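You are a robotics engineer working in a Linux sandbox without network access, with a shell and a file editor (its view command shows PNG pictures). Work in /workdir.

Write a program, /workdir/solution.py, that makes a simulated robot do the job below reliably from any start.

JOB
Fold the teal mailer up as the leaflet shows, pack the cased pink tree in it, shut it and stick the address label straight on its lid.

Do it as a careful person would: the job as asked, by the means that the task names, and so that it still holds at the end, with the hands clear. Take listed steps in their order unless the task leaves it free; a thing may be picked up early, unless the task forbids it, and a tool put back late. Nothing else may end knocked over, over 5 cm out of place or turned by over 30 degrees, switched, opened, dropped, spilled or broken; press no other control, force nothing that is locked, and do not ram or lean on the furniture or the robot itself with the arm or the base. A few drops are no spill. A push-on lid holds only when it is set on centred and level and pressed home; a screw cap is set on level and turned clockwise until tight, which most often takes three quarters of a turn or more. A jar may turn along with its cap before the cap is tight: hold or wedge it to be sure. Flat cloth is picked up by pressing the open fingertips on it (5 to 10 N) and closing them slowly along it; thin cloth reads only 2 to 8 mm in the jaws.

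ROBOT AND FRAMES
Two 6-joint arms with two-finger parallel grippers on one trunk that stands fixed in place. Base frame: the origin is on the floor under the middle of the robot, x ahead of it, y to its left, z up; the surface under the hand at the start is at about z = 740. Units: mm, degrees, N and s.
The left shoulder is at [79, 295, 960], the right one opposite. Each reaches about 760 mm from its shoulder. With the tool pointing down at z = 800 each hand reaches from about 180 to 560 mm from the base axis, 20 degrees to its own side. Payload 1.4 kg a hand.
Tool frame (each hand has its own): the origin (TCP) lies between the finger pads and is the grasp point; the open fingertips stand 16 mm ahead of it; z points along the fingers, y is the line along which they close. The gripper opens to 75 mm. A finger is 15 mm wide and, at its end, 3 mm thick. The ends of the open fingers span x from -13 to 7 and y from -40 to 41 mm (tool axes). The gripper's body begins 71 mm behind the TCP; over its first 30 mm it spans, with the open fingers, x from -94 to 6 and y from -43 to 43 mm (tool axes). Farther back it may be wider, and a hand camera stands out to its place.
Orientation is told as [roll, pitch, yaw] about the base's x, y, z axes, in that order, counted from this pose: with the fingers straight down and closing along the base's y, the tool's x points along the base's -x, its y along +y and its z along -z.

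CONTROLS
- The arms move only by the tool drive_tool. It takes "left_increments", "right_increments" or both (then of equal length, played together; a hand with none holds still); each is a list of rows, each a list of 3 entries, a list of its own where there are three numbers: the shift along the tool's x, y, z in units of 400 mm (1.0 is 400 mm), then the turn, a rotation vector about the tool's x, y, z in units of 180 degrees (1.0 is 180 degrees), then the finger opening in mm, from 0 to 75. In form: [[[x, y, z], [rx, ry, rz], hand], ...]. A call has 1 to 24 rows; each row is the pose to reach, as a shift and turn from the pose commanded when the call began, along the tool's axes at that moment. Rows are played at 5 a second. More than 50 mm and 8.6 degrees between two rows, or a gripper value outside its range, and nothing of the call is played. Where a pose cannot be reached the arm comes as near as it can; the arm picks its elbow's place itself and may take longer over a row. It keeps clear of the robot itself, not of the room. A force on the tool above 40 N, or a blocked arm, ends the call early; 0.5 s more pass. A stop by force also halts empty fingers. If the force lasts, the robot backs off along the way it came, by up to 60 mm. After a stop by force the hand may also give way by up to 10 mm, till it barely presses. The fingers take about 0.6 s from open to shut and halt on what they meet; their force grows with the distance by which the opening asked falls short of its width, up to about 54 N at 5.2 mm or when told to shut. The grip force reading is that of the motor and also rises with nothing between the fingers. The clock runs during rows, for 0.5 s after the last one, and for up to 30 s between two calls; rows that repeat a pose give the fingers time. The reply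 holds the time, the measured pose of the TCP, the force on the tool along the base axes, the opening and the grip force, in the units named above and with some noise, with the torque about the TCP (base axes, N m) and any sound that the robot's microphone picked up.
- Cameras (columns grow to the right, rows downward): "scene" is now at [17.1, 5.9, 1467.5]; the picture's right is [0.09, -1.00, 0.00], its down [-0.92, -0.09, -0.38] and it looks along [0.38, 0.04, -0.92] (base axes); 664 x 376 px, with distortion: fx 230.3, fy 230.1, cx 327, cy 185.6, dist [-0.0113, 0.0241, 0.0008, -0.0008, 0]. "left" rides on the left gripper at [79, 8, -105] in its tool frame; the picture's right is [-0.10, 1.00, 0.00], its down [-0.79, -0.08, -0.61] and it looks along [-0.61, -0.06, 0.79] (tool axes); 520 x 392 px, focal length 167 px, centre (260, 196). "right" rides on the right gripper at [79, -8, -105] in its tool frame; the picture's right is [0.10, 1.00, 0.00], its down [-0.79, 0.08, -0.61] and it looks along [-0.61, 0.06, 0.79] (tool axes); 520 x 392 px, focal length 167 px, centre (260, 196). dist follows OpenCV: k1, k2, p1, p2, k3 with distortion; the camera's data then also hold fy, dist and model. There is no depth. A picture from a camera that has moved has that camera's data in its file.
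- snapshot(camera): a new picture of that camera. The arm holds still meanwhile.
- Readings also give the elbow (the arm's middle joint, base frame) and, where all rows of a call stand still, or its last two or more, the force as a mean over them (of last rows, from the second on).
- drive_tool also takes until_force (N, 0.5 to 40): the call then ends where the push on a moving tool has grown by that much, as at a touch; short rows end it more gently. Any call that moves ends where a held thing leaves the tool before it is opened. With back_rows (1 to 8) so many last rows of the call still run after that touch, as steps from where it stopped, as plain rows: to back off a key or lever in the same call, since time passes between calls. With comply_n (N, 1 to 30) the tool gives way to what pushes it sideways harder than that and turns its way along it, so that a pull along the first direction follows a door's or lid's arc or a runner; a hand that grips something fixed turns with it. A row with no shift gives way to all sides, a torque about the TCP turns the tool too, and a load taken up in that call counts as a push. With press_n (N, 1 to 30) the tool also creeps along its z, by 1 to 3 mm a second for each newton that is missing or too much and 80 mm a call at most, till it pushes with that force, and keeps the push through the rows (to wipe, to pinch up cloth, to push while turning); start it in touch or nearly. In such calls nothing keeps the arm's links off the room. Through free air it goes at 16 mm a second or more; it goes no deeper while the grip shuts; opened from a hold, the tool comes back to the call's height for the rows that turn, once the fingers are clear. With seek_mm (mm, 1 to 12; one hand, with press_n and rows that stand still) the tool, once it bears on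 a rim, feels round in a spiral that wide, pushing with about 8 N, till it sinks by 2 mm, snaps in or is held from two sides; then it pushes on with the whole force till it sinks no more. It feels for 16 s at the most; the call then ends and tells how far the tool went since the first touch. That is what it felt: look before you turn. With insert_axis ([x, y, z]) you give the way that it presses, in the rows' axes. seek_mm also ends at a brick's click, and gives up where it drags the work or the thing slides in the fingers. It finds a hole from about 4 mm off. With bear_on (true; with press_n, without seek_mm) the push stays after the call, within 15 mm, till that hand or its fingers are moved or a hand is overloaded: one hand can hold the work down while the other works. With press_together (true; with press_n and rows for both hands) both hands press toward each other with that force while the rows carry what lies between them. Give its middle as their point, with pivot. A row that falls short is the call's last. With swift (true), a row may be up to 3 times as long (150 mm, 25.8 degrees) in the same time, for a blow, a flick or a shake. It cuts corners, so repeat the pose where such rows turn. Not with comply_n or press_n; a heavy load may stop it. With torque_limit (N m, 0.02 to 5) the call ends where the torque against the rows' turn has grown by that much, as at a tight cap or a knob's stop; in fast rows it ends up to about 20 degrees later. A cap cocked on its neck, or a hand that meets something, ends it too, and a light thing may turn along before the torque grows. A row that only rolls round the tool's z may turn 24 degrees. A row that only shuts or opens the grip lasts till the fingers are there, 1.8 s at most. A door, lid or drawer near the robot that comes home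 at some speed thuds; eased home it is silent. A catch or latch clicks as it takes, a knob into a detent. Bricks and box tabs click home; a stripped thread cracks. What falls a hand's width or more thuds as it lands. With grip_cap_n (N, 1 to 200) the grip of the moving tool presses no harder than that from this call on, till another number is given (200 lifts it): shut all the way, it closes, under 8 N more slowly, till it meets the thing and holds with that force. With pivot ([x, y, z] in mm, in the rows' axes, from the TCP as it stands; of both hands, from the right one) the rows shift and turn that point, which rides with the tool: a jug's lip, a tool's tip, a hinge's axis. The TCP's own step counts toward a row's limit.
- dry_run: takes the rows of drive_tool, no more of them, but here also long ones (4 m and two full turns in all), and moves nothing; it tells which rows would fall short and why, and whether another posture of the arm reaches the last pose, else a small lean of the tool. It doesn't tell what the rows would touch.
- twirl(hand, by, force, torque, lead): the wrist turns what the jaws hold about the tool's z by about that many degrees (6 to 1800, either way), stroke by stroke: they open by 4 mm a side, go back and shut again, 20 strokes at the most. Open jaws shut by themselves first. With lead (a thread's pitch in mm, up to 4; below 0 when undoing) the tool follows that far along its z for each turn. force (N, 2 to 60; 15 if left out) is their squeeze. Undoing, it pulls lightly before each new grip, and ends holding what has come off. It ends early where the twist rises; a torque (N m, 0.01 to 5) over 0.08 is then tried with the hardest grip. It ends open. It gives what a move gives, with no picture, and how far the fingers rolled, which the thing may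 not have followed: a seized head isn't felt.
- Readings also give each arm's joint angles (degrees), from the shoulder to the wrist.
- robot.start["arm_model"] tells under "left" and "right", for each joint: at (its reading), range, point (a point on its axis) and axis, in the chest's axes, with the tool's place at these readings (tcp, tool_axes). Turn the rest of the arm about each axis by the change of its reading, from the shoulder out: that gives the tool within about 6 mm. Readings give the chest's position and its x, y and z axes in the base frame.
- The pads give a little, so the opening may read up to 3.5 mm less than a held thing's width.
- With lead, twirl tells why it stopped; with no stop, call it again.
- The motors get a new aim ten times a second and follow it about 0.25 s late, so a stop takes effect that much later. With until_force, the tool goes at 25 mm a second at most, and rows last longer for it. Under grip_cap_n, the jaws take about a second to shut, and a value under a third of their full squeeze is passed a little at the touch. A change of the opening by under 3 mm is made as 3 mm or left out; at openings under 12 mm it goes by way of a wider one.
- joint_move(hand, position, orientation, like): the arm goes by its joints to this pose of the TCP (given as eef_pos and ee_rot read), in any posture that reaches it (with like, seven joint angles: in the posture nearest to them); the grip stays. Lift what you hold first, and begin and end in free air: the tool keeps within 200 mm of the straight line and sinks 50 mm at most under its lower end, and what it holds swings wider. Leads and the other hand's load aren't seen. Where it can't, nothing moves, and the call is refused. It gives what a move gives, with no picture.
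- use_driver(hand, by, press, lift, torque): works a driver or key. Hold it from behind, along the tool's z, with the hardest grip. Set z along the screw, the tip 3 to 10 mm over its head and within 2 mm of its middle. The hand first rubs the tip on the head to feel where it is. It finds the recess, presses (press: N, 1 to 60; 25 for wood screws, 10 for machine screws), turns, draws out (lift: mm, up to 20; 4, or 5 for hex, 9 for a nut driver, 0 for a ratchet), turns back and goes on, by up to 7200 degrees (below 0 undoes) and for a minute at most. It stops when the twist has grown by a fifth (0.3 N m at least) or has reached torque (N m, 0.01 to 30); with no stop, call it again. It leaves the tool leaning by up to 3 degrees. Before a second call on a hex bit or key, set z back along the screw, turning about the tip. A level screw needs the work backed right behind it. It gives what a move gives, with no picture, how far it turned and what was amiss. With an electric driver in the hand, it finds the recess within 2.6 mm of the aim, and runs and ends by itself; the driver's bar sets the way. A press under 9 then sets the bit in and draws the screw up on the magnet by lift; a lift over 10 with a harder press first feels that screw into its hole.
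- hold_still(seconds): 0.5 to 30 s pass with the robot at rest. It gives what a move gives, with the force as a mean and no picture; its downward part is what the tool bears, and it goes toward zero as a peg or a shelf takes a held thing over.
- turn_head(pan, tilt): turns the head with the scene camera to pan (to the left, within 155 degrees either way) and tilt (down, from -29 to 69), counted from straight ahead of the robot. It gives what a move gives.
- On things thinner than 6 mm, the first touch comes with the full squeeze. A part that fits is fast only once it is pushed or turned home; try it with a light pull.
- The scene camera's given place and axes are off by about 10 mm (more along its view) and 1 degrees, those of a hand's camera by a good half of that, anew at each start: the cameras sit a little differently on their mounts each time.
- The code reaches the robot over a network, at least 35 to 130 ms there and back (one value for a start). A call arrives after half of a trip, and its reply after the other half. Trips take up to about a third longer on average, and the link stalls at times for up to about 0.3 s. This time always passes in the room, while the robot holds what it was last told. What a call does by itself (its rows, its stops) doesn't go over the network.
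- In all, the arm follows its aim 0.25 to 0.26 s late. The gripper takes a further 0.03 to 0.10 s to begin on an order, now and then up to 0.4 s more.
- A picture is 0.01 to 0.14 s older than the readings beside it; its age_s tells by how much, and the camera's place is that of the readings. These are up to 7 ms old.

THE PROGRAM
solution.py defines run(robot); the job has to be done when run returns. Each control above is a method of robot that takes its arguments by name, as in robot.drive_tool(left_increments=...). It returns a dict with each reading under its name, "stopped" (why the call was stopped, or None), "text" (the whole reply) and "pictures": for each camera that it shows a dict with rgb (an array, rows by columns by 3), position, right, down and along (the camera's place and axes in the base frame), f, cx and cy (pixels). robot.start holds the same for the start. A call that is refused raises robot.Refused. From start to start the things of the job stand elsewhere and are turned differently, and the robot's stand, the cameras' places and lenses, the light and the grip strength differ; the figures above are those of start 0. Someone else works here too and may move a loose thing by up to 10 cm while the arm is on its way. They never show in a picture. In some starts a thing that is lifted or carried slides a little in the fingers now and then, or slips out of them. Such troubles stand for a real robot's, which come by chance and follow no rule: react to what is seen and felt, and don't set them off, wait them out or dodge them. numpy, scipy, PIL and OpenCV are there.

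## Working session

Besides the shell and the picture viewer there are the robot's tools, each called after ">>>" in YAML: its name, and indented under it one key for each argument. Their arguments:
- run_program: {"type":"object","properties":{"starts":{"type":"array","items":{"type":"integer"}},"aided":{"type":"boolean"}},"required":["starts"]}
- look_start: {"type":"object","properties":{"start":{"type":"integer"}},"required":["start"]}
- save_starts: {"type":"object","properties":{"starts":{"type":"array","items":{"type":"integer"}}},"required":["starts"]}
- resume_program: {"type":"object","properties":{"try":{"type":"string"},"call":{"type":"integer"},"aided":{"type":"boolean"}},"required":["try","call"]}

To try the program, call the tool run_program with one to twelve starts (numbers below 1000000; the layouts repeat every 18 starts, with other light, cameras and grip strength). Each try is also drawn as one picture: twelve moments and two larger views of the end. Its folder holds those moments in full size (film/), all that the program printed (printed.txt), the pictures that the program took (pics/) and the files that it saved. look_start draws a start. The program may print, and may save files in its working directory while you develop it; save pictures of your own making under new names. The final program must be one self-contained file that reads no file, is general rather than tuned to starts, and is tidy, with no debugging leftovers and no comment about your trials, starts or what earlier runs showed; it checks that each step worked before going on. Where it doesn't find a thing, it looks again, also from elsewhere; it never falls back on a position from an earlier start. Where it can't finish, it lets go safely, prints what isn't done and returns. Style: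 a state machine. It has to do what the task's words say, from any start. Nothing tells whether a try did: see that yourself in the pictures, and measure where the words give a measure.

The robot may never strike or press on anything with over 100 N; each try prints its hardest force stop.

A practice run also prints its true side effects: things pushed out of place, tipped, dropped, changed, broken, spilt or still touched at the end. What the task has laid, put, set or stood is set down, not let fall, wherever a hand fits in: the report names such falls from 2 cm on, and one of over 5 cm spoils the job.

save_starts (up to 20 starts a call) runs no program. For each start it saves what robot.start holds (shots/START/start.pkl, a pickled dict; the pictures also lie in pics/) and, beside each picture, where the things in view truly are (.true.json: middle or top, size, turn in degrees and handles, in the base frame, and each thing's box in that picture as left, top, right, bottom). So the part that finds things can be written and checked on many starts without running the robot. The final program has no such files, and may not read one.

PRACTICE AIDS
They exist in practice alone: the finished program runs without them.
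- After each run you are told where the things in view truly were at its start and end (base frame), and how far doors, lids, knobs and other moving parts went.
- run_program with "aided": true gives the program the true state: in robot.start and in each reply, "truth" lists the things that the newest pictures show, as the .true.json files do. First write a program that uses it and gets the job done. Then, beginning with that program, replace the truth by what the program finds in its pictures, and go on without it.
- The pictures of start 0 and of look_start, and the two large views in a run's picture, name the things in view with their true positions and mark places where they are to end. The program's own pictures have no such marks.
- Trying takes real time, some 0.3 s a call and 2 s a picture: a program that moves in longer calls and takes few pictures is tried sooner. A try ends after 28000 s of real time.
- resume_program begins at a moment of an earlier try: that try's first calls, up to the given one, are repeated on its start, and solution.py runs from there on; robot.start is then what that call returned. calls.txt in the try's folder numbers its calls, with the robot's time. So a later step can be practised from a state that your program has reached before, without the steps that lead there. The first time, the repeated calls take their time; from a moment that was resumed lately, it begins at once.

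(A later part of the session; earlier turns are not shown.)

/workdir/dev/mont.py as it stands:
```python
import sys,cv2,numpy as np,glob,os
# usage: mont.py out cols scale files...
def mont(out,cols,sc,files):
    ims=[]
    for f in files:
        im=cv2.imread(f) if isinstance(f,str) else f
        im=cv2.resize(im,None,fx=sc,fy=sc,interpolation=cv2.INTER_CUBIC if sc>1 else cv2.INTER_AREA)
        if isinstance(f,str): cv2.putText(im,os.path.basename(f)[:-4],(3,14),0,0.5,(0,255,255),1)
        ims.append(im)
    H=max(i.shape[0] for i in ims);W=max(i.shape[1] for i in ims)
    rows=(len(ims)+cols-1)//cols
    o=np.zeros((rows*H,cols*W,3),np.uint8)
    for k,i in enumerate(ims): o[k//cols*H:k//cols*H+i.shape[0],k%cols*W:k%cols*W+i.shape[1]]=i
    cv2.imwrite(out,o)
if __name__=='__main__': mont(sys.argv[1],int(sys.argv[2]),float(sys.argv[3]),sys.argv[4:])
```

```bash
cd /workdir; cat src/h_hands.py
```

```text
from g_paths import *

# ---------------------------------------------------------------------------
# Single actions of the hands
# ---------------------------------------------------------------------------

NOBODY = (np.array([[0, 0, 1e4]]), np.zeros(1))
LEVEL = np.array([1, 1, 0])
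FOLLOWED = 0.8   # share of a dragging fingertip's way that the card follows


def bending(angles):
    """The share of a full bend's moment that a crease takes on its way from the first of these angles."""
    return (np.maximum(angles - angles[0], 0) / (140 - angles[0])) ** 0.7


class Hands(Body):
    def folds(self, side):
        """The crease angles, with that side named left."""
        return self.belief.folds[SAME_SIDE[side]]

    def park(self, hand):
        """Take a hand out of the way. There, in free air, it shows whether its command is still known."""
        pose = posed((320, 420 * SIDE[hand], 1000), -25 * SIDE[hand], -20)
        for _ in range(2):
            if norm((self.aim(hand) - pose)[:3, 3]) > 10:
                self.travel(hand, pose)
            if abs(self.arms[hand].goal - self.arms[hand].q).max() > 1.5:
                self.arms[hand].adopt()

    def park_both(self):
        """One arm may be in the other's way."""
        with suppress(Trouble):
            self.park('left')
        self.park('right')
        self.park('left')

    @contextmanager
    def trying(self, plan):
        """A way of turning the hand that runs into trouble is shunned afterwards."""
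        try:
            yield
        except Trouble:
            self.shunned.append(plan.local[1])
            raise

    def approach(self, plan, within=1.0):
        """Go to the first pose of a plan, and look from there to place the hand exactly."""
        self.travel(plan.hand, plan.poses[0], plan.path.gaps[0])
        if not self.look(plan.hand).good and not self.look('scene').good:
            raise Trouble('the mailer is not as it should be')
        self.arms[plan.hand].contact = plan.contact
        plan.refresh()
        self.settle(plan.hand, plan.poses[0], within)

    def follow(self, plan, first, last, gap=None, **options):
        gap = plan.path.gaps[first:last] if gap is None else gap
        return self.go(plan.hand, plan.poses[first:last], gap, **options)

    def bear(self, hand, newtons):
        self.go(hand, self.aim(hand), force=pressing(newtons), rest=1)

    def withdraw(self, hand, distance=30):
        self.go(hand, self.aim(hand) @ shift(0, 0, -distance))

    def hold(self, plan, loose=False):
        """Hold the mailer, by a grip on its card or with the fingertips."""
        if np.ptp(plan.path.gaps):
            self.take_card(plan)
        else:
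            self.approach(plan, 4)
        if not loose:
            self.tighten(plan)

    def tighten(self, plan):
        if np.ptp(plan.path.gaps):
            self.follow(plan, 2, 3, gap=0, pace=8, turn=3)
            self.expect_wall(plan, -1, 2)
        else:
            self.follow(plan, 1, 2, pace=8)
        self.bear(plan.hand, plan.path.press)
        plan.place = self.tool(plan.hand)

    def leave(self, plan):
        """End a hold."""
        if np.ptp(plan.path.gaps):
            self.release(plan)
            self.expect_wall(plan, 0, 5)
        else:
            self.let_go(plan.hand)

    def expect_wall(self, plan, stage, sigma):
        """A wall that a hold brings upright stands as at a stage of it."""
        wall = plan.path.crease
        if not self.belief.locked[wall]:
            self.belief.expect_fold(PANELS[wall].name, plan.path.folds[stage, wall], sigma)

    def back_off(self, hand):
        """Whatever a hand was doing at the card, take its push off, open it and draw it back."""
        arm = self.arms[hand]
        if self.clearance(hand, arm.q, arm.opening)[:2].min() < 15:
            with suppress(Trouble):
                self.go(hand, self.tool(hand), sliding=True)
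                gaps = arm.opening + (arm.opening > 1) * np.array([6, 24, 24])
                self.grip(hand, gaps[0], rest=2, grip_cap_n=200)
                self.go(hand, self.aim(hand) @ shift(0, 0, np.array([-7, -18, -45])), gaps, sliding=True, pace=6)

    def lag(self, hand, direction):
        """How far the tool trails its aim along a direction, and the push that would make up for it."""
        arm = self.arms[hand]
        lag = (apply(self.aim(hand), arm.contact) - apply(self.tool(hand), arm.contact)) @ direction
        lever = levers(hand, arm.q, apply(arm.measured, arm.contact)) @ direction
        return lag, lag / (1e3 * lever ** 2 @ (1 / STIFFNESS + np.radians(FLEX)))

    def braced(self, hand, poses, gap, force, holder, **options):
        """Move a tool. The hand on a holder's plan, if there is one, pushes back; where the mailer gives way
        all the same, the tool goes after it."""
        if not holder or holder.place is None:
            return self.go(hand, poses, gap, force, sliding=True, **options)
        stroke, other = Stroke(self.drift(holder) @ poses, gap, force), holder.hand
        brace = Stroke(len(stroke.poses) * [self.aim(other)],
                       force=pressing(holder.path.press) - holder.path.lever * LEVEL * force)
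        self.move({other: brace, hand: stroke}, sliding=True, **options)

    def drift(self, holder):
        """How the mailer has given way under the hand that holds it."""
        return shift(holder.path.lever * LEVEL * (apply(self.tool(holder.hand), PAD) - apply(holder.place, PAD)))

    def strive(self, hand, poses, gaps, pushes, limit=8.0, ways=None, holder=None, bias=0):
        """Follow poses against about these forces along the way; push more or less as the tool trails or leads."""
        arm, extra = self.arms[hand], 0.0
        if ways is None:
            ways = unit(np.diff(apply(np.concatenate([[self.aim(hand)], poses]), arm.contact), axis=0))
        steps = list(zip(poses, np.broadcast_to(gaps, len(poses)), np.broadcast_to(pushes, len(poses)), ways))
        for i, (pose, gap, push, way) in enumerate(steps):
            for _ in range(4):
                force = np.clip(push + extra, -1, limit)
                self.braced(hand, pose, gap, force * way + bias, holder, pace=10, turn=4, rest=1)
                lag, missing = self.lag(hand, way)
                extra = np.clip(extra + 0.8 * missing, -1 - push, limit - push)
                if lag < (4.5 if i < len(steps) - 1 else 1.2) or force == limit:
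                    break
            if norm(apply(self.aim(hand), arm.contact) - apply(self.tool(hand), arm.contact)) > 30:
                raise Trouble(f'the {hand} hand is caught')

    def drag(self, plans, boxes):
        """Slide the mailer through these poses under a fingertip of each hand. The tips slip a little,
        so each part of the way begins with a look."""
        for plan in plans:
            self.hold(plan)
        for i, box in enumerate([*boxes, boxes[-1], boxes[-1]]):
            start, strokes = self.belief.box, {}
            miss = spot(inv(start) @ box)
            tips = np.array([apply(self.tool(plan.hand), TIP) for plan in plans])
            for plan, way in zip(plans, (carry(box @ inv(start), tips) - tips) / FOLLOWED):
                pose = shift(way) @ nudge(vec(0, 0, 0, 0, 0, miss[2]), apply(self.aim(plan.hand), TIP))
                force = plan.path.press * (0.5 * way / max(norm(way), 8) - (0, 0, 1))
                strokes[plan.hand] = Stroke([self.aim(plan.hand), pose @ self.aim(plan.hand)], force=force)
            if (i >= len(boxes) and norm(miss * (1, 1, 2.5)) < 7
                    or not all(self.can_take(hand, s.poses[1], s.forces[1]) for hand, s in strokes.items())):
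                break
            try:
                self.move(strokes, pace=10, turn=3, rest=1)
            finally:
                moved = tips + FOLLOWED * (np.array([apply(self.tool(plan.hand), TIP) for plan in plans]) - tips)
                turn = wrap(atand(*(moved[1] - moved[0])[1::-1]) - atand(*(tips[1] - tips[0])[1::-1]))
                self.belief.expect_box(shift(moved.mean(0)) @ spin(0, 0, turn) @ shift(-tips.mean(0)) @ start, 4, 2.5)
            if not self.look('scene').good and not self.look(*SIDE).good:
                break
        for plan in plans:
            self.let_go(plan.hand)
        self.belief.expect_box(None, 2, 1)

    def let_go(self, hand, height=15):
        """Take the push off a fingertip where it is, and lift it."""
        here = self.tool(hand)
        self.go(hand, [here, shift(0, 0, height) @ here], rest=1)

    def take_card(self, plan):
        """Shut the fingers on the card at a plan's second pose."""
        self.approach(plan, 2)
        self.follow(plan, 1, 2, pace=10, rest=1)
        self.follow(plan, 1, 2, gap=12, sliding=True, grip_cap_n=45)
        self.follow(plan, 1, 2, gap=0, sliding=True, rest=4)
        if not 1 < self.arms[plan.hand].opening < 9:
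            raise Trouble('the fingers have missed the card')

    def release(self, plan):
        """Let go of the card, and draw the hand off it the way it came."""
        hand = plan.hand
        self.go(hand, self.tool(hand))
        self.grip(hand, plan.path.gaps[0], rest=2, grip_cap_n=200)
        self.go(hand, self.aim(hand) @ inv(plan.local[1]) @ plan.local[0])

    def steer(self, plan, boxes):
        """Slide the mailer through these poses by its front wall."""
        self.take_card(plan)
        hold = inv(self.belief.box) @ plan.poses[2]
        self.go(plan.hand, boxes @ hold, pace=15, turn=4, rest=1)
        self.settle(plan.hand)
        self.belief.expect_box(boxes[-1], 4, 3)
        self.release(plan)

    def pinch(self, plan):
        """Crease a flat panel, so that its edge stands off the table. The jaws close with a small, steady force."""
        hand, arm, path = plan.hand, self.arms[plan.hand], plan.path
        shove = (self.belief.box @ MIRROR[plan.side])[:3, :3] @ path.shove
        across = np.sign(shove @ plan.poses[3, :3, 1]) * plan.poses[:, :3, 1]
        forces = pressing(path.press) + norm(shove) * across
        self.approach(plan, 9)
        self.settle(hand, plan.poses[1])
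        self.follow(plan, 2, 3)
        self.bear(hand, path.press)
        self.grip(hand, path.gaps[-1], rest=4, grip_cap_n=7)
        self.braced(hand, plan.poses[3], None, forces[3], plan.holder)
        self.grip(hand, path.gaps[-1], rest=3, grip_cap_n=7 + 0.6 * norm(shove))
        for i in range(4, len(forces)):
            self.braced(hand, plan.poses[i], path.gaps[-1], forces[i], plan.holder, turn=2.5)
            if i < 7 and arm.opening < path.gaps[-1] + 1.5 and norm(shove) > 4:
                break
        else:
            self.wait(3)
        self.braced(hand, self.tool(hand), None, (0, 0, 0), plan.holder)
        self.grip(hand, 75, rest=1, grip_cap_n=200)
        self.go(hand, [shift(0, 0, 10) @ self.tool(hand), plan.poses[0]])

    def roll(self, plan, stiffness=0):
        """Take a panel between the fingers, bend it over, bring it back to its rest and let go.
        The stiffness is the force that a full bend takes at the plan's point of contact."""
        hand, angles = plan.hand, plan.path.folds[:, plan.path.crease]
        top = angles.argmax() + 1
        self.take_card(plan)
        if stiffness:
            self.strive(hand, plan.poses[2:top], 0, stiffness * bending(angles[2:top]))
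        else:
            self.follow(plan, 2, top, gap=0, force=pressing(plan.path.press), pace=15, turn=4)
        self.wait(10)
        self.follow(plan, top, -1, gap=0, pace=15, turn=4)
        self.grip(hand, plan.path.gaps[-1], grip_cap_n=200)
        self.follow(plan, -1, None)

    def poke(self, plan, stiffness):
        """Push a panel round with a fingertip, and ease it back."""
        holder, angles = plan.holder, plan.path.folds[:, plan.path.crease]
        ways = self.tangents(plan, PANELS[plan.path.crease].name)
        self.approach(plan, 2)
        self.strive(plan.hand, plan.poses[1:], 0, stiffness * bending(angles[1:]), 2 * stiffness, ways[1:], holder)
        self.wait(3)
        self.braced(plan.hand, plan.poses[angles > rest_angle(angles[-1]) - 15][::-1], 0, (0, 0, 0), holder, pace=10)
        self.withdraw(plan.hand, 35)

    def tangents(self, plan, crease):
        """For each stage, the way in which the end of a wall moves as it rises."""
        i = INDEX[crease]
        normals = np.array([folded(folds)[i, :3, 2] for folds in plan.path.folds])
        return normals @ (self.belief.box @ MIRROR[plan.side])[:3, :3].T

    def roll_top(self, plan):
        hand, ways = plan.hand, self.tangents(plan, 'left outer')
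        self.approach(plan, 9)
        self.settle(hand, plan.poses[1])
        self.look(hand)
        self.follow(plan, 2, 5, pace=8, rest=1)
        self.follow(plan, 5, 6, gap=0, rest=3, grip_cap_n=200)
        if not 1 < self.arms[hand].opening < 9:
            raise Trouble('the fingers have missed the side')
        self.follow(plan, 6, 10, gap=0, force=pressing(plan.path.press), pace=10, turn=4)
        self.wait(10)
        self.follow(plan, 10, 12, gap=0, pace=10, turn=4)
        self.strive(hand, plan.poses[12:15], 0, 1.5, 4, ways[12:15])
        self.follow(plan, 15, 16, gap=0, pace=10, turn=4)
        self.grip(hand, plan.path.gaps[-1])
        self.follow(plan, -1, None)

    def close_side(self, plan):
        """Tells if the tabs have clicked home. A wall that is brought upright sets its ear down on the side,
        which has to be steep by then, or it locks under the ear."""
        hand, gaps, ways = plan.hand, plan.path.gaps, self.tangents(plan, 'left outer')
        inward, down, extra = ways[8], pressing(1), 0.0

        def reach(stage, gap, force, rest=2, **options):
            self.braced(hand, plan.poses[stage], gap, force, plan.holder, pace=8, turn=4, rest=rest, **options)

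        self.approach(plan, 3)
        self.follow(plan, 1, 2, pace=10, rest=1)
        self.settle(hand, within=2)
        for i in (2, 3):
            self.follow(plan, i, i + 1, pace=8, rest=2)
        self.strive(hand, plan.poses[4:6], 75, (0, 1.2), 4, ways[4:6], plan.holder)
        if plan.holder.place is None:
            self.tighten(plan.holder)
            self.belief.expect_fold(f'{plan.side} outer', plan.path.folds[5, INDEX['left outer']], 6)
            self.look(hand)
        self.strive(hand, plan.poses[6:9], 75, 1.8, 4, ways[6:9], plan.holder)
        for i, push in zip(range(8, 15), (0, 0, 0, 1, 2, 2.5, 2.5)):
            for attempt in range(4):
                gap = gaps[i - 1] if attempt == 0 and i > 11 else gaps[i]
                reach(i, gap, (0.8 if push else 1.2) * inward + (push + extra) * down, grip_cap_n=25 if push else 12)
                lag, missing = self.lag(hand, down)
                extra = np.clip(extra + 0.8 * missing, -push - 3 * (i == 8), 8)
                if lag < 3 + 2 * (i < 11) and (lag > -5 or i > 8) and gap == gaps[i]:
                    break
            if lag > 14 or i < 12 and self.arms[hand].opening > gap + 11:
                raise Trouble('the side is jammed')
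        for squeeze in (14, 10, 18):
            reach(15, 22, 2 * down)
            self.grip(hand, 0, rest=6, grip_cap_n=20)
            reach(16, 0, 0 * down, 4)
            if not self.clicked and self.arms[hand].opening < 13:
                self.grip(hand, 0, rest=4, grip_cap_n=squeeze)
                reach(17, 0, 16 * down)
                reach(18, 0, 19 * down, 3)
            if self.clicked:
                break
            self.go(hand, self.tool(hand), 22, sliding=True)
        self.go(hand, self.tool(hand), sliding=True)
        gap = 24 if self.clicked else 66
        self.grip(hand, 24, rest=2, grip_cap_n=200)
        self.braced(hand, [plan.poses[17], plan.poses[19], shift(0, 0, gap) @ plan.poses[19]], (24, gap, gap),
                    (0, 0, 0), plan.holder, pace=10)
        return self.clicked

    def press_home(self, plan):
        """Press ever harder on a side whose tabs stand in their slots, until they click."""
        self.approach(plan)
        self.follow(plan, 1, 2, pace=8, rest=1)
        for share in (0.3, 0.6, 0.8, 1):
            if not self.clicked:
                self.bear(plan.hand, share * plan.path.press)
        self.let_go(plan.hand)

    def close_lid(self, plan):
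        hand, gaps, ways = plan.hand, plan.path.gaps, self.tangents(plan, 'lid')
        inward = np.cross(ways, self.belief.box[:3, 1])
        self.approach(plan, 9)
        self.settle(hand, plan.poses[1])
        self.strive(hand, plan.poses[2:5], gaps[2:5], (2, 3.5, 4.5), 9, inward[2:5])
        for i, push in zip(range(5, 10), (3.5, 2.8, 2, 1.2, 0.8)):
            self.strive(hand, plan.poses[i:i + 1], gaps[i], 1.3, 5, ways[i:i + 1], bias=push * inward[i])
        for i in (10, 11):
            self.follow(plan, i, i + 1, force=2.5 * ways[i], sliding=True, pace=5, turn=4, rest=1)
        for share in (0.4, 1):
            self.follow(plan, 12, 13, force=pressing(share * plan.path.press), pace=5, rest=2)
        self.wait(10)
        self.follow(plan, 12, 13, rest=1)
        self.follow(plan, 13, None, pace=5)
```

```bash
cd /workdir/dev; cat mall.sh; cat mk.py; cat h.py; cat job.py
```

```text
#!/bin/bash
export OMP_NUM_THREADS=1 OPENBLAS_NUM_THREADS=1
# the job on the mock robot for the calibrated layouts
cd /workdir/dev
for L in "$@"; do R=104_start$L; [ -d ../runs/$R ] || R=049_start$L
 nice -n 19 python3 mk.py $R $(ls ../runs/$R/ck*.pkl | grep -o 'ck[0-9]*' | tr -d ck | sort -n | tail -1) 2 > ../w/m$L.txt 2>&1; done
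"python3 mk.py RUN N INDEX [stop]: the job on the mock robot from a checkpoint"
from job import *
a=sys.argv; os.makedirs('/tmp/mock',exist_ok=True); os.chdir('/tmp/mock')
resume(Mock(),a[1],int(a[2]),int(a[3]) if len(a)>3 else None,a[4] if len(a)>4 else None)
"development harness: logging, checkpoints, truth"
import sys,pickle,os,time,glob,copy; sys.path[:0]=['/workdir/src','/workdir/dev']
from e_body import *
import e_body
np.set_printoptions(precision=1,suppress=True,linewidth=220)
class Logged:
    def __init__(s,robot,n=0): s.r=robot; s.n=n; s.start=robot.start; s.Refused=robot.Refused; s.truth={}; s.last=robot.start; s.note(robot.start); s.t0=time.time(); s.fresh=[]
    def note(s,r):
        s.fresh=[t['name'] for t in r.get('truth',[])]+(s.fresh if r.get('pictures') and s.__dict__.get('seen') else []); s.seen=bool(r.get('pictures'))
        for t in r.get('truth',[]): s.truth[t['name']]=t
    def __getattr__(s,k):
        f=getattr(s.r,k)
        def g(**a):
            s.n+=1; r=f(**a); s.note(r)
            if 'time_s' in r: s.last=r
            for l in r['text'].split('\n'):
                if any(w in l for w in('reach','sound','heard','click','thud')): print('  !!',s.n,l[:200])
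            if r.get('stopped'): print('  STOP',s.n,r['stopped'])
            return r
        return g
def short(n): return n.replace('teal mailer ','').replace('left ','L').replace('right ','R').replace(' wall','').replace('wall ','').replace(' flap','').replace('lid wing','wing').replace('front ear','fear').replace('back ear','bear')
def tr(b,tag=''):
    R=b.robot; T=R.truth; B=b.belief
    est={short(p.name):a for p,a in zip(PANELS,B.folds)}
    tru={short(n):(t['now'],n in R.fresh) for n,t in T.items() if 'now' in t}
    if ONLY: print(R.n,tag,'|',*[f"{n} {tru[n][0]:.0f}" for n in ONLY if n in tru],*([] if not (m:=T.get('teal mailer')) else [f"box {m['centre'][0]:.0f} {m['centre'][1]:.0f} {wrap(m['yaw']+90):.0f} t{m['tilt']}"])); return
    s=' '.join(f"{n} {tru[n][0]:.0f}/{a:.0f}" if tru.get(n,(0,0))[1] else f"{n} ?/{a:.0f}" for n,a in est.items() if max(abs(tru[n][0]) if tru.get(n,(0,0))[1] else 0,abs(a))>2.5)
    m=T.get('teal mailer') if 'teal mailer' in R.fresh else None
    print(R.n,tag,'|',s,'|',(f"box {m['centre']} {wrap(m['yaw']+90):.0f} tilt {m['tilt']}" if m else ''),'est',spot(B.box))
def tip(b,h,tag='',at=TIP):
    M=inv(b.belief.box)@b.tool(h); A=inv(b.belief.box)@b.aim(h); r=b.robot.last
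    print(b.robot.n,tag,h[0],'tip',apply(M,at),'err',apply(M,at)-apply(A,at),'F',np.array(r.get(h+'_mean force',r[h+'_ft_force'])),'gap',r[h+'_finger_gap'],r[h+'_grasp_force'])
def draw(fit,z=2):
    ims=[]; k=0
    for r in fit.rims:
        im=cv2.resize(r.view.rgb[...,::-1].clip(0,255).astype(np.uint8),None,fx=z,fy=z,interpolation=cv2.INTER_CUBIC)
        for u,g,l in zip(r.pixels,fit.agrees[k:],r.is_line): cv2.circle(im,tuple(int(v) for v in (u+.5)*z),1 if z>1 else 0,((255,255,255) if l else (0,255,255)) if g else (255,0,255) if l else (0,0,255),-1)
        k+=len(r.panel); ims.append(np.pad(im,((0,392*z-len(im)),(0,0),(0,0))))
    return np.hstack(ims)
_look=Body.look
def look(s,*cameras,guesses=(),views=None):
    R=s.robot
    if not isinstance(R,Logged): return _look(s,*cameras,guesses=guesses,views=views)
    if getattr(R.r,'mock',0) is True: return NoFit()
    views=views or {c:s.snapshot(c) for c in cameras}
    room=s.room; s.robot=s.room=None; pickle.dump((s,None,views,R.truth,R.fresh,list(guesses)),open(f'fit{R.n:03d}.pkl','wb')); s.robot=R; s.room=room
    t=time.process_time(); f=_look(s,guesses=guesses,views=views)
    cv2.imwrite(f'fit{R.n:03d}.jpg',draw(f))
    with open('log.txt','a') as o: print(R.n,'LOOK',*views,f'{f.share:.2f}',f.agrees.sum(),f'{time.process_time()-t:.1f}s',errs(s.belief,R.truth,R.fresh),file=o)
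    if f.share<.6: print('   fit',R.n,*views,f'{f.share:.2f}',f.agrees.sum())
    return f
def errs(B,T,fresh,least=3):
    tru={short(n):t['now'] for n,t in T.items() if 'now' in t and n in fresh}
    return ' '.join(f"{n} {'?' if t is None else round(t)}/{a:.0f}" for p,a in zip(PANELS,B.folds) for n in [short(p.name)] for t in [tru.get(n)] if max(abs(a),abs(t or 0))>least)+' box '+' '.join(f'{v:.0f}' for v in spot(B.box))
VERB=[1]
Body.look=look
def mark(b,tag=''):
    if getattr(b.robot.r,'mock',0) is True: return
    R=b.robot; b.robot=None; pickle.dump(b,open(f'ck{R.n}.pkl','wb')); b.robot=R; print('## mark',R.n,tag,f"t={R.last.get('time_s',0):.0f} real={time.time()-R.t0:.0f}")
def load(robot,run,n):
    f=glob.glob(f'/workdir/runs/{run}/ck{n}.pkl')+glob.glob(f'/workdir/runs/{run}/fit{n:03d}.pkl'); b=pickle.load(open(f[0],'rb'))
    if isinstance(b,tuple): b=b[0]
    b.robot=Logged(robot,n); return b
Arm.contact=TIP
class Refused(Exception): pass
class Mock:
    "perfectly tracking robot without pictures"
    Refused=Refused; mock=True; case=False
    def __init__(s): s.start=pickle.load(open('/workdir/shots/8/start.pkl','rb')); s.t=0; s.rows=[]; s.b=None; s.cmd={h:Arm(h,s.start).command for h in SIDE}; s.gap={h:75 for h in SIDE}
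    def reply(s):
        r={'time_s':s.t,'stopped':None,'text':''}
        for h in SIDE:
            M=s.cmd[h]
            if s.b and norm(s.b.arms[h].force)>0: M=forward(h,s.b.arms[h].goal)
            r.update({h+'_eef_pos':M[:3,3],h+'_ee_rot':Rotation.from_matrix((M@DOWN)[:3,:3]).as_euler('xyz',degrees=True),h+'_finger_gap':max(s.gap[h],50 if s.case else 2.2),h+'_ft_force':[0,0,0],h+'_grasp_force':0})
        return r
    def hold_still(s,seconds): s.t+=seconds; return s.reply()
    def turn_head(s,**k): return s.reply()
    def snapshot(s,camera):
        p=dict(s.start['pictures'][camera])
        if camera in SIDE:
            C=s.cmd[camera]@Arm(camera,s.start).given_mount; p.update(position=C[:3,3],right=C[:3,0],down=C[:3,1],along=C[:3,2])
        return {'pictures':{camera:p},'text':''}
    def drive_tool(s,**k):
        if 'grip_cap_n' in k: s.case=k['grip_cap_n'] in (18,14)
        for h in SIDE:
            R=k.get(h+'_increments')
            if not R: continue
            assert len(R)<=24
            M=np.array([s.cmd[h]@shift(np.array(r[0])*400)@spin(np.array(r[1])*180) for r in R]); q=inverse(h,M)
            c,rad=arm_balls(h,q,np.array([r[2] for r in R])); d=(off_trunk(c)-rad).min()
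            if s.b:
                cl=s.b.clearance(h,s.b.arms[h].goal,R[-1][2])
                if cl[1:3].min()<-2 or cl[4]<-8: print('  MOCK clear',h,cl)
            if joint_margin(q).min()<1.5 or d<8: print('  MOCK limit',h,joint_margin(q).min().round(1),'plate',d.round(1),q[joint_margin(q).argmin()])
            s.cmd[h]=M[-1]; s.gap[h]=R[-1][2]
        s.t+=.2*len(R or k.get('left_increments'))+.5; return s.reply()
class NoFit:
    share=1.;good=True;agrees=np.ones(99,bool);rims=None;change=np.zeros(23);gain=np.zeros((59,23));prior=spread=np.eye(23)
    def support(s,n): return 50,50
_load=load
def load(robot,run,n):
    b=_load(robot,run,n)
    if getattr(robot,'mock',0) is True: robot.b=b; robot.cmd={h:b.arms[h].command for h in SIDE}
    return b
def sol(mod): open('/workdir/solution.py','w').write(f"import sys; sys.path.insert(0,'/workdir/dev')\nfrom {mod} import run\n")
def upgrade(b,cls): b.__class__=cls; return b
def snap(b,tag=''): b.snapshot('scene'); tr(b,tag)
ONLY=[]

_vi=View.__init__
def vi(s,p): _vi(s,p); s.pic=p
View.__init__=vi
View.__getstate__=lambda s:{'pic':s.pic} if hasattr(s,'pic') else s.__dict__
View.__setstate__=lambda s,d:vi(s,d['pic']) if len(d)==1 else s.__dict__.update(d)
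"logging wrapper round the whole job"
from h import *
import h, l_job, traceback, resource
from l_job import *
VERB[0]=0
def ypr(M): return Rotation.from_matrix((M@DOWN)[...,:3,:3]).as_euler('ZXY',degrees=True)[...,[0,2,1]].round().astype(int).tolist()
def mock(b): return getattr(b.robot.r,'mock',0) is True
def wrapm(cls,name,post=None,pre=None):
    f=getattr(cls,name)
    def g(s,*a,**k):
        t=time.time()
        if pre: pre(s,*a)
        r=f(s,*a,**k)
        if post: post(s,r,time.time()-t,*a)
        return r
    setattr(cls,name,g)
wrapm(Mover,'best_spot',lambda s,r,t,*a:print('  spot',SPOTS[r],f'{t:.0f}s'))
wrapm(Mover,'arrange',lambda s,p,t,*a:print('  use',p.hand[0]+p.side[0],f'{p.slack:.0f}',ypr(p.local[[1,-1]]),*(('hold',p.holder.path.touching[0],int(p.holder.path.gaps[0]),f'{p.holder.slack:.0f}') if p.holder else ()),'at',spot(s.belief.box).round(),f'{t:.0f}s'))
wrapm(Mover,'advance',lambda s,r,t,B:print('  advance',s.robot.n,len(B),r,spot(s.belief.box).round(),f'{t:.0f}s'))
wrapm(CaseHandler,'move_case',lambda s,r,t,P:print('  case to',spot(P).round(),s.robot.truth.get('cased pink tree',{}).get('centre')))
def wrench(b,h,point):
    "force and moment that the tool exerts at a point, from the joints' deflection"
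    a=b.arms[h]; L=levers(h,a.q,apply(forward(h,a.q),point)); L2=[levers(h,a.q,apply(forward(h,a.q),point)+1000*e)-L for e in np.eye(3)]
    return np.linalg.solve(np.c_[L,np.stack([L2[1][:,2],L2[2][:,0],L2[0][:,1]],1)],a.load)
def fm(v,d=0): return ' '.join(f'{x:.{d}f}' for x in v)
def st(b,h):
    at=b.arms[h].contact; I=inv(b.belief.box); M=I@b.tool(h); A=I@b.aim(h); w=wrench(b,h,at); R=I[:3,:3]
    return f"{b.robot.n} {h[0]} [{fm(apply(M,at),1)}] err [{fm(apply(M,at)-apply(A,at),1)}] rot [{fm(rotvec(M@inv(A)))}] F [{fm(R@w[:3])}] gap {b.arms[h].gap:.0f}>{b.arms[h].opening} {b.robot.last[h+'_grasp_force']:.0f}N"
def log(*a):
    with open('log.txt','a') as f: print(*a,file=f)
_play=Body.play; WATCH=[]; ECHO=[0]
def play(s,tracks,*a,**k):
    fr=sys._getframe(1); names=[]
    while fr and len(names)<2:
        if fr.f_code.co_name not in ('go','move','trace','grip','follow','braced','g','<lambda>'): names.append(fr.f_code.co_name)
        fr=fr.f_back
    try: return _play(s,tracks,*a,**k)
    finally:
        if not mock(s):
            for h in tracks:
                t=st(s,h)+' '+'<'.join(names); log(t)
                if ECHO[0] and names[0] not in('travel','settle'): print(t)
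            if names[0] not in('travel','settle'):
                for c in WATCH: s.snapshot(c)
Body.play=play
def spy(b,hand,point,direction,dist=(90,130,170),avoid=None):
    "put a hand where its camera sees a point of the mailer from about a direction"
    P=apply(b.belief.box,point); D=unit(b.belief.box[:3,:3]@np.array(direction,float)); rng=np.random.default_rng(0); N=40000
    d=unit(D+.35*rng.normal(size=(N,3))); T=posed((0,0,0),rng.uniform(-180,180,N),rng.uniform(-75,75,N),rng.uniform(-75,75,N))
    C=T@b.arms[hand].mount; r=rng.choice(dist,N); T=shift(P+d*r[:,None]-C[:,:3,3])@T; C=T@b.arms[hand].mount
    u=apply(inv(C),P); x,y=u[:,0]/u[:,2],u[:,1]/u[:,2]; q=b.belief.joints(hand,T)
    k=np.flatnonzero((u[:,2]>0)&(abs(x)<1.2)&(y>-.95)&(y<.6)&((y<-.3)|(abs(x)>.7))&(joint_margin(q)>4))
    cl=b.clearance(hand,q[k],75).min(-1)
    if avoid: cl=np.minimum(cl,(ball_distance(b.belief.balls(hand,q[k],75)[0],*avoid)-RADII).min(-1)-10)
    k=k[cl>12]; k=k[np.argmax(d[k]@D-r[k]/1000)]; print('spy',d[k]@D,r[k]); b.travel(hand,T[k],75)
def line(b):
    R=b.robot; T=R.truth; B=b.belief; out=[]
    tru={short(n):t['now'] for n,t in T.items() if 'now' in t and n in R.fresh}
    for p,a,l in zip(PANELS,B.folds,B.locked):
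        n=short(p.name); t=tru.get(n); old=SEEN.get(n,(0,0))
        if abs(a-old[0])>3 or t is not None and abs(t-old[1])>3: out.append(f"{n} {'?' if t is None else round(t)}/{a:.0f}"); SEEN[n]=(a,old[1] if t is None else t)
    m=T.get('teal mailer') if 'teal mailer' in R.fresh else None
    return ' '.join(out)+(f" | box {m['centre'][0]:.0f} {m['centre'][1]:.0f} {wrap(m['yaw']+90):.0f}"+(f" TILT {m['tilt']}" if m['tilt']>1 else '') if m else ' |')+' est '+' '.join(f'{v:.0f}' for v in spot(B.box))
SEEN={}; STOP=[None]
class Halt(BaseException): pass
def logged(state):
    w=state.work
    def g(b):
        if state.name==STOP[0]: save(b); raise Halt
        n,t=b.robot.n,time.time(); save(b); r='TROUBLE'
        try: r=w(b); return r
        finally:
            log('##',b.robot.n,state.name,r)
            if b.robot.n>n or r is not True: print(f'{n}-{b.robot.n} [{b.index}] {state.name}: {r} |',line(b),f'{time.time()-t:.0f}s {resource.getrusage(0).ru_maxrss>>10}M',flush=True)
    state.work=g
for s in STATES: logged(s)
def save(b):
    if mock(b): return
    R=b.robot; b.robot=None; pickle.dump(b,open(f'ck{R.n}.pkl','wb')); b.robot=R
def go(b,stop=None):
    STOP[0]=stop
    try: b.run()
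    except Halt: print('halt',b.robot.n)
def resume(robot,run,n,index=None,stop=None):
    b=ready(robot,run,n,index); go(b,stop); return b
def ready(robot,run,n,index=None):
    b=load(robot,run,n)
    if run<'096': B=b.belief; B.anchor=B.anchor@nudge(B.x[B.BOX]); B.x[B.BOX]=0
    if not isinstance(b,Job): b.__class__=Job; b.failures=Counter(); b.doubts=[]
    b.failures=Counter(); b.clicked=getattr(b,'clicked',False); b.shunned=[]; b.mishaps=[]; b.redo=set()
    if not hasattr(b.belief,'locked'): b.belief.locked=np.arange(len(PANELS))==0
    for s in SIDE: b.belief.locked[INDEX[s+' top']]=True
    for a in b.arms.values(): a.held=getattr(a,'held',np.zeros((0,4)))
    if getattr(b,'room',None) is None:
        _,name,v,_,_=pickle.load(open(glob.glob(f'/workdir/runs/{run}/scene1.pkl')[0],'rb')); b.room=Room(v,b.camera(name,v))
    if index is not None: b.index=index if isinstance(index,int) else [s.name for s in STATES].index(index)
    if mock(b):
        b.see=lambda n,c:b.room.tree; b.see_case=lambda h,P:P; b.seek=lambda n:True; b.see_label=lambda:b.room.feeder
        b.packed=lambda:b.room.tree is None or norm((inv(b.belief.box)@b.room.tree)[:2,3])<20
        b.label_on_lid=lambda c=iter([None]+9*[STUCK]):[b.park_both(),next(c)][1]
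        f=Hands.close_side; 
        for s in STATES:
            if getattr(s,'act',None) is f: s.act=lambda j,p:f(j,p) or setattr(j,'clicked',True) or True
    return b
def run(robot): go(Job(Logged(robot)))
```

```bash
cd /workdir; cat src/g_paths.py
```

```text
from f_plan import *

# ---------------------------------------------------------------------------
# The paths that fold the mailer
# ---------------------------------------------------------------------------

OVERBEND = 138.0   # card keeps about six tenths of a bend, so a wall bent this far stands nearly upright
PACKED = shift(0, 0, CARD) @ spin(0, 0, 90)   # the case in the mailer


def rest_angle(bend):
    """Where a crease comes to rest after a bend."""
    return max(0.64 * (bend - 10), 0)


def renewable(maker):
    """The path can be made again for other crease angles."""
    def make(folds, *rest, **named):
        path = maker(folds, *rest, **named)
        path.renew = lambda folds: maker(folds, *rest, **named)
        return path
    return make


def finger_corner(side, gap):
    return HEEL + (0, side * 0.52 * gap, 0)


def choices(*options):
    return grid(*options).T


def pinch_path(folds, point, yaw, inner, width, run_up, crease, touching, pitch, shove):
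    """One finger presses `run_up` short of a point of a crease, the other takes the edge `width` beyond it.
    The hand rolls over and the edge rises with it, while the pressing finger slides into the crease.
    `inner` is the side of the tool that the pressing finger is on. A crease that is still flat is the hardest:
    it wants the whole fingertip against the edge, so a small pitch, and the arm shoves the edge in."""
    def stage(roll, height=0, slack=0):
        short = np.interp(roll, (16, 36), (run_up, 0))
        gap = (width * cosd(rest) + short + slack - 3) / 1.04
        place = shift(np.add(point, (0, 0, height + 2.5 * sind(roll))))
        pose = place @ posed(short * inward, yaw, pitch, -inner * roll, finger_corner(inner, gap))
        return pose, gap, creased(folds, **{crease: max(roll, 0) + rest})

    rest, inward = folds[INDEX[crease]], apply(spin(0, 0, yaw), (0, inner, 0))
    return Path([stage(-2.5, height, 7) for height in (40, 6, 0)]
                + [stage(roll) for roll in (-2.5, 4, 10, 16, 22, 29, 36)] + [stage(47, slack=-4)], touching,
                bias=-pitch * (0.15 if rest < 6 else 0.01), contact=finger_corner(inner, width),
                press=2 * [0] + 9 * [16], shove=inward * (shove if rest < 6 else 2.5))


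PITCHES = (-1, -5, -10, -17, -25, -35)


def front_pinch(folds):
    along, pitch = choices((-40, 30, 70), PITCHES[:4 if folds[INDEX['front']] < 6 else None])
    return pinch_path(folds, vec(-59, along, CARD), -90, 1, 57.6, 16, 'front',
                      ('bottom', 'front', 'left front ear', 'right front ear'), pitch, 8)


def back_pinch(folds):
    """The outer finger stands in the notch between an ear and a wing."""
    return pinch_path(folds, (61.9, 105, CARD), -86, -1, 50.8, 14, 'back',
                      ('left outer', 'bottom', 'back', 'left back ear', 'left wing'), np.array(PITCHES), 8)


def side_pinch(folds):
    return pinch_path(folds, (-10, 153, CARD), 0, -1, 55.5, 8, 'left inner', ('left outer', 'left top', 'left inner'),
                      np.array(PITCHES), 2.5)


@renewable
def front_roll(folds):
    """The hand takes the raised front wall and turns with it."""
    def stage(wall, depth, gap, lead=0, back_off=0):
        state = creased(folds, front=wall)
        hold = posed(vec(-59 - depth, along, CARD / 2), -90, pitch, 90 - lead) @ shift(0, 0, -back_off)
        return frame_of('front', state) @ hold, gap, state

    along, pitch = choices((-50, -25, 25, 50, 70), (5, -5, -15, -25, -35, -45))
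    rest = folds[INDEX['front']]
    lead = np.clip(75 - rest, 0, 36)
    return Path([stage(rest, 44, 30, lead, 30), stage(rest, 44, 30, lead)]
                + [stage(a, 38, 3) for a in np.linspace(rest + lead, OVERBEND, 8)]
                + [stage(a, 38, 3) for a in np.linspace(OVERBEND, 86, 5)[1:]] + [stage(86, 38, 30, 0, 45)],
                ('front', 'left front ear', 'right front ear'), press=2)


@renewable
def back_roll(folds, last=OVERBEND):
    """The hand takes a wing and carries the lid round the back wall's crease, so that the lid stays straight."""
    pitch, bend = choices(np.arange(-15, -80, -5), (0, 12, 25))

    def stage(angle, back_off, gap):
        state = creased(folds, back=angle)
        wing = nudge(vec(0, 0, 0, bend * np.clip((90 - angle) / 60, 0, 1), 0, 0), (0, 76.5, CARD / 2))
        hold = posed((186, 100, CARD / 2), -90, pitch, -90)
        return frame_of('lid', state) @ shift(-back_off * hold[:, :3, 2]) @ wing @ hold, gap, state

    rest = folds[INDEX['back']]
    crease = apply(inv(stage(90, 0, 3)[0]), (59, 85, 59))
    return Path([stage(rest, 50, 36), stage(rest, 0, 36)]
                + [stage(a, 0, 3) for a in np.linspace(rest, last, 12)]
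                + [stage(a, 0, 3) for a in np.linspace(last, 0.62 * last, 6)[1:]] + [stage(0.62 * last, 50, 36)],
                ('left wing', 'lid', 'tuck'), bias=bend / 10 + (OVERBEND - last) / 4, contact=crease)


def poke_path(folds, name, point, last, inset=0):
    """A fingertip pushes a panel round its crease, and may move in toward it by `inset`."""
    def stage(angle, away):
        state = creased(folds, **{name: angle})
        M = frame_of(name, state)
        return poking(apply(M, (point[0], point[1] - inset * min(angle / 60, 1), -away)), M[:3, 2]), 0, state

    rest = folds[INDEX[name]]
    angles = np.linspace(rest, last, int((last - rest) / 19) + 2)
    return Path([stage(rest, 14)] + [stage(a, 0) for a in angles], free=True)


def ear_poke(folds, wall, last=138):
    """The push is low on the ear, where it hardly leans the wall. It may lift the side a little off the table."""
    folds = creased(folds, left_outer=max(folds[INDEX['left outer']], 8))
    return poke_path(folds, f'left {wall} ear', (75 if wall == 'back' else -75, 124), last)


SIDE_PANELS = ('left outer', 'left top', 'left inner', 'left front ear', 'left back ear')


def top_roll(folds):
    """The side's narrow top bends only if it is clamped. One finger slides under the inner wall as far as the
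    top's crease; the hand bends that crease over, and then raises the side."""
    along, pitch = choices((-45, -35, -25, -15), (-10, -16, -22, -28))

    def slide(y, z, gap):
        return posed(vec(along, y, z), 0, pitch, -58, finger_corner(1, gap)), gap, folds

    def clamp(outer, top, gap=3, back_off=0):
        state = creased(folds, left_outer=outer, left_top=top, left_inner=0)
        hold = posed(vec(along, 146.6 + back_off, CARD / 2), 0, pitch, -90, HEEL)
        return frame_of('left top', state) @ hold, gap, state

    wide = np.clip(0.85 * (folds[INDEX['left inner']] - 25), 0, 41)
    return Path([slide(228, 16, 34 + wide), slide(212, 5, 34 + wide), slide(185, 4, 30 + wide / 2), slide(162, 3.5, 16),
                 slide(147, 3.5, 9)]
                + [clamp(*angles) for angles in ((3, 29), (3, 50), (2, 72), (1, 95), (0, 115), (3, 93), (15, 76),
                                                 (30, 68), (45, 62), (58, 56), (32, 60))]
                + [clamp(32, 60, 24, 70)], SIDE_PANELS, snug=9, press=6 * [0] + 4 * [7] + 7 * [0])


@renewable
def side_close(folds):
    """The open hand straddles the side, leaning out, and its outer finger brings the outer wall upright.
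    The inner finger then takes the inner wall round and down; leaning in, the hand seats the tabs."""
    along, pitch = choices((-5, -20, 10), (0, -10, -20, -30, -40))

    def stage(outer, lean=42, gap=75, depth=11, bend=None, clear=0):
        state = creased(folds, back=88, left_outer=outer, **({'left_top': 80, 'left_inner': bend} if bend else {}))
        slope = max(outer, 48)
        point = vec(along, 89.5 + 58 * cosd(outer) - depth * cosd(slope) + clear * sind(slope),
                    1.3 + 58 * sind(outer) - depth * sind(slope) - clear * cosd(slope))
        point[:, 2] = np.maximum(point[:, 2], 4)
        return posed(point, 0, pitch, -lean, finger_corner(1, gap)), gap, state

    rest = folds[INDEX['left outer']]
    return Path([stage(rest, depth=depth, clear=clear) for depth, clear in ((-58, 6.5), (-9, 6.5), (-7, 13), (11, 12))]
                + [stage(a) for a in np.linspace(rest, 90, 5)]
                + [stage(90, *rest) for rest in ((42, 48), (20, 46, 12, 10), (0, 46, 14, 30), (0, 39, 27, 52),
                                                 (0, 29, 36, 70), (-8, 20, 38, 86, 4), (-8, 14, 38, 100, 4),
                                                 (8, 10, 34, 100), (0, 9, 26, 100), (-14, 9, 26, 100, 3),
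                                                 (0, 24, -15, 100))],
                SIDE_PANELS, snug=4, contact=finger_corner(1, 48), press=17 * [0] + [16, 16, 0])


def side_press(folds):
    """The shut fingers stand across the top of a closed side."""
    yaw, pitch, roll = choices((90, -90), (-10, -4, 4, 10), np.arange(-40, 41, 10))
    return Path([(posed((0, 83, WALL + z), yaw, pitch, roll), 0, folds) for z in (25, 1)], SIDE_PANELS,
                bias=abs(pitch) / 5 + abs(roll) / 20, press=(0, 24))


@renewable
def wing_hold(folds, sweep):
    """The hand takes the lid across the crease of a flat wing, clear of the tuck flap's way."""
    along, flip, slant = choices((180, 192, 204), (1, -1), (30, 40, 50, 60, 70))
    take = frame_of('lid', folds) @ posed(vec(along, 64, CARD / 2), -90 * flip, -slant * flip, -90 * flip)
    return Path([(take @ shift(0, 0, -75), 34, folds), (take, 34, folds), (take, 3, folds)], ('lid', 'left wing'),
                bias=-along / 30, press=4, sweep=sweep, contact=PAD)


@renewable
def tuck_hold(folds, sweep):
    """The hand takes the tuck flap, which keeps the lid from leaning."""
    along, flip, pitch = choices((-35, -15, 10), (1, -1), np.arange(-48, 49, 12))
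    clear, take = (frame_of('tuck', folds) @ posed(vec(x, along, CARD / 2), -90 * flip, pitch, -90 * flip)
                   for x in (305, 245))
    return Path([(clear, 30, folds), (take, 30, folds), (take, 3, folds)], ['tuck'],
                bias=along / 15 + abs(pitch) / 40, press=5, sweep=sweep, contact=PAD, lever=0.5)


def tuck_poke(folds, last=110):
    """The tuck flap is bent no more than needed: its spring against the front wall keeps the lid shut."""
    return poke_path(folds, 'tuck', (274, -20), last)


def wing_poke(folds, last=155):
    """A wing has to stand square by itself, or it catches on the side as the lid comes down."""
    return poke_path(folds, 'left wing', (180, 117), last, 5)


@renewable
def lid_close(folds):
    """One finger goes down behind the lid while the other draws the tuck flap in. Held so, the lid is turned
    until the flap is behind the front wall; the finger on the lid then presses it home."""
    along, flip, pitch = choices((-35, -10, 15), (1, -1), (-40, -28, -15, -3, 12))

    def stage(depth, gap, clear, lean, lid, tuck):
        state = creased(folds, lid=lid, tuck=tuck)
        pose = posed(vec(231.5 - depth, along, -clear), -90 * flip, pitch, -flip * (90 + lean), HEEL)
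        return frame_of('lid', state) @ pose @ shift(0, -0.52 * gap * flip, 0), gap, state

    def drawn(tuck, lid, clear=0, lean=20, reach=30):
        """The front fingertip is on the flap, `reach` from its crease."""
        across = CARD / 2 * (1 - cosd(tuck)) + reach * sind(tuck) + clear
        depth = across * sind(lean) / cosd(lean) - reach * cosd(tuck) - CARD / 2 * sind(tuck)
        return stage(depth, across / cosd(lean) / 1.04, clear, lean, lid, tuck)

    lid, tuck = folds[INDEX['lid']], folds[INDEX['tuck']]
    touch = drawn(tuck, lid, 4)
    return Path([(touch[0] @ shift(0, 0, -back), *touch[1:]) for back in (60, 10)]
                + [drawn(tuck + share * (110 - tuck), lid, clear) for share, clear in ((0.35, 4), (0.7, 3), (1, 0))]
                + [drawn(110, angle) for angle in np.linspace(lid, 69, 6)[1:]]
                + [stage(*rest) for rest in ((23, 44, 0, 42, 72, 100), (23, 62, 0, 70, 76, 99), (23, 64, 0, 84, 90, 90),
                                             (23, 64, 45, 84, 90, 90))],
                ('lid', 'tuck'), bias=abs(pitch) / 40 + abs(along) / 30, contact=PAD, snug=2, press=10)


def hold_path(folds, points, touching, press, lean=52, count=1, sweep=None, gap=0):
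    """The fingertips come down on one of the points and stay there for `count` stages."""
    turns = posed((0, 0, 0), *choices(range(0, 360, 15), range(-50, 51, 10)), at=np.zeros(3)) if gap else TURNS[::3]
    turns = turns[turns[:, 2, 2] < -cosd(lean)]
    poses = np.concatenate([poking(np.array(point), np.array([0, 0, -1.0]), turns) for point in points])
    if gap:
        tips = carry(poses, TIP + grid([0], (-gap / 2 - 6, gap / 2 + 6), [0])) * (1, 1, 0)
        poses = poses[card_distance(folded(folds), tips, [PANELS[INDEX[name]] for name in touching]).min(0).max(1) < 1]
    if len(poses):
        return Path([(shift(0, 0, 12) @ poses, gap, folds)] + count * [(poses, gap, folds)], touching, press=press,
                    sweep=sweep)


@renewable
def handle_path(folds, count=2, press=0, sweep=None):
    """The hand takes the raised front wall from above, and keeps it upright until `count` stages are over."""
    along, flip, pitch = choices((-50, -38, -26, 26, 38, 55), (1, -1), (-50, -42, -34, -24, -10, 5, 20, 35))
    upright = creased(folds, front=90)
    take, keep = (frame_of('front', state) @ posed(vec(-93, along, CARD / 2), -90 * flip, pitch, 90 * flip)
                  for state in (folds, upright))
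    above = shift(52 * frame_of('front', folds)[:3, :3] @ (-1, 0, 0)) @ take
    return Path([(above, 26, folds), (take, 26, folds)] + (count - 1) * [(keep, 3, upright)],
                ['front'] + [ear for ear in ('left front ear', 'right front ear') if folds[INDEX[ear]] < 20],
                bias=abs(pitch + 10) / 40, press=press, sweep=sweep, contact=PAD)


def front_hold(folds, sweep):
    if folds[INDEX['front']] > 60 and not sweep.moves[INDEX['front']]:
        return handle_path(folds, press=9, sweep=sweep)


@renewable
def ear_hold(folds, sweep):
    """The hand takes a back ear from above and sets it on the bottom, which brings the back wall upright."""
    flip, pitch = choices((1, -1), np.arange(-64, 65, 8))
    upright = creased(folds, back=90)
    take, keep = (frame_of('left back ear', state) @ posed(vec(90, 118, CARD / 2), -90 * flip, pitch, -90 * flip)
                  for state in (folds, upright))
    return Path([(take @ shift(0, 0, -45), 26, folds), (take, 26, folds), (keep, 3, upright)],
                ['left back ear'], press=9, sweep=sweep, contact=PAD)


def side_hold(folds, sweep):
    """A side only closes over ears that lie level, so a back wall that leans out has to be held up."""
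    return (ear_hold if folds[INDEX['back']] < 74 else front_hold)(folds, sweep)


def fingertip_hold(folds, sweep, gap=0, press=15):
    """Fingertips press on a panel that lies flat. Only spread ones keep the mailer from turning."""
    points, moves = [(0, -45, CARD), (0, 45, CARD)], sweep.moves
    for side, s in SIDE.items():
        if folds[INDEX[f'{side} outer']] < 8 and not moves[INDEX[f'{side} inner']]:
            points += [(x, y * s, CARD) for x, y in ((-20, 115), (20, 115), (0, 112), (0, 132), (-15, 137))]
    touching = [p.name for p, m, angle in zip(PANELS, moves, folds)
                if not m and angle < 8 and p.name.endswith(('bottom', 'outer'))]
    return hold_path(folds, points, touching, press, sweep=sweep, gap=gap)


def case_path(folds, origin, target):
    """The hand comes down on the tree's case, and sets it down elsewhere. Its pitch stays as it is;
    a roll or a skew that it needs for reach goes, since the case settles between the pads."""
    flip, pitch, roll, along, skew, turn = choices((0, 180), np.arange(-40, 41, 10), (0, -12, 12, -22, 22, -30, 30),
                                                   (0, -18, 18), (0, -12, 12), (0, 180))
    middle = vec(along, 0, 25 + abs(roll) / 5)
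    take = origin @ posed(middle, flip + skew, pitch, roll, at=PAD)
    put = target @ spin(0, 0, turn) @ posed(middle, flip, pitch, at=PAD)
    return Path([(take @ shift(0, 0, -70), 75, folds), (take, 75, folds), (put, 63, folds),
                 (shift(0, 0, 75) @ put, 63, folds)],
                bias=abs(pitch) / 20 + (abs(roll) + abs(along) / 2 + abs(skew)) / 3)
```

```bash
cd /workdir; export OMP_NUM_THREADS=1 OPENBLAS_NUM_THREADS=1; cat runs/114_start115/printed.txt; cat runs/114_start65/printed.txt; cd runs/114_start115/pics; python3 /workdir/dev/mont.py /workdir/w/v.png 3 1 646_left.png 653_left.png 666_left.png 672_scene.png 684_left.png 697_left.png 715_scene.png 727_left.png 738_left.png; sed -n 670,720p ../calls.txt | cut -c1-200
```

```text
crease the back wall: a move ended early: out of reach
fold in the right front ear: no free way for the right hand
close the left side: the side is jammed
close the left side: the side is jammed
The mailer is folded, packed, shut and labelled.
close the left side: the side is jammed
close the left side: a move ended early: stopped in row 3 (left hand): the held thing left the tool; the commanded pose is now the measured one
The mailer is folded, packed, shut and labelled.
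670 1155.3 s snapshot
671 1165.4 s drive_tool
672 1166.6 s drive_tool
673 1166.6 s snapshot
674 1167.8 s drive_tool
675 1168.7 s drive_tool
676 1170.5 s drive_tool
677 1171.6 s drive_tool
678 1173.6 s drive_tool
679 1176.3 s drive_tool
680 1176.4 s snapshot
681 1177.5 s drive_tool
682 1178.5 s drive_tool
683 1180.2 s drive_tool
684 1181.2 s drive_tool
685 1182.3 s drive_tool
686 1183.9 s drive_tool
687 1185.0 s drive_tool
688 1186.0 s drive_tool
689 1187.9 s drive_tool
690 1189.1 s drive_tool
691 1189.1 s snapshot
692 1191.4 s drive_tool
693 1192.4 s drive_tool
694 1193.3 s drive_tool
695 1194.3 s drive_tool
696 1195.2 s drive_tool
697 1196.2 s drive_tool
698 1197.3 s drive_tool
699 1198.5 s drive_tool
700 1199.8 s drive_tool
701 1202.0 s drive_tool
702 1203.2 s drive_tool
703 1204.3 s drive_tool
704 1205.5 s drive_tool
705 1207.4 s drive_tool
706 1208.5 s drive_tool
707 1209.7 s drive_tool
708 1210.8 s drive_tool
709 1212.2 s drive_tool
710 1213.6 s drive_tool
711 1214.7 s drive_tool
712 1215.9 s drive_tool
713 1216.9 s drive_tool
714 1218.3 s drive_tool
715 1220.6 s drive_tool
716 1224.3 s drive_tool
717 1225.3 s drive_tool
718 1226.6 s drive_tool
719 1229.0 s drive_tool
720 1232.9 s drive_tool
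```

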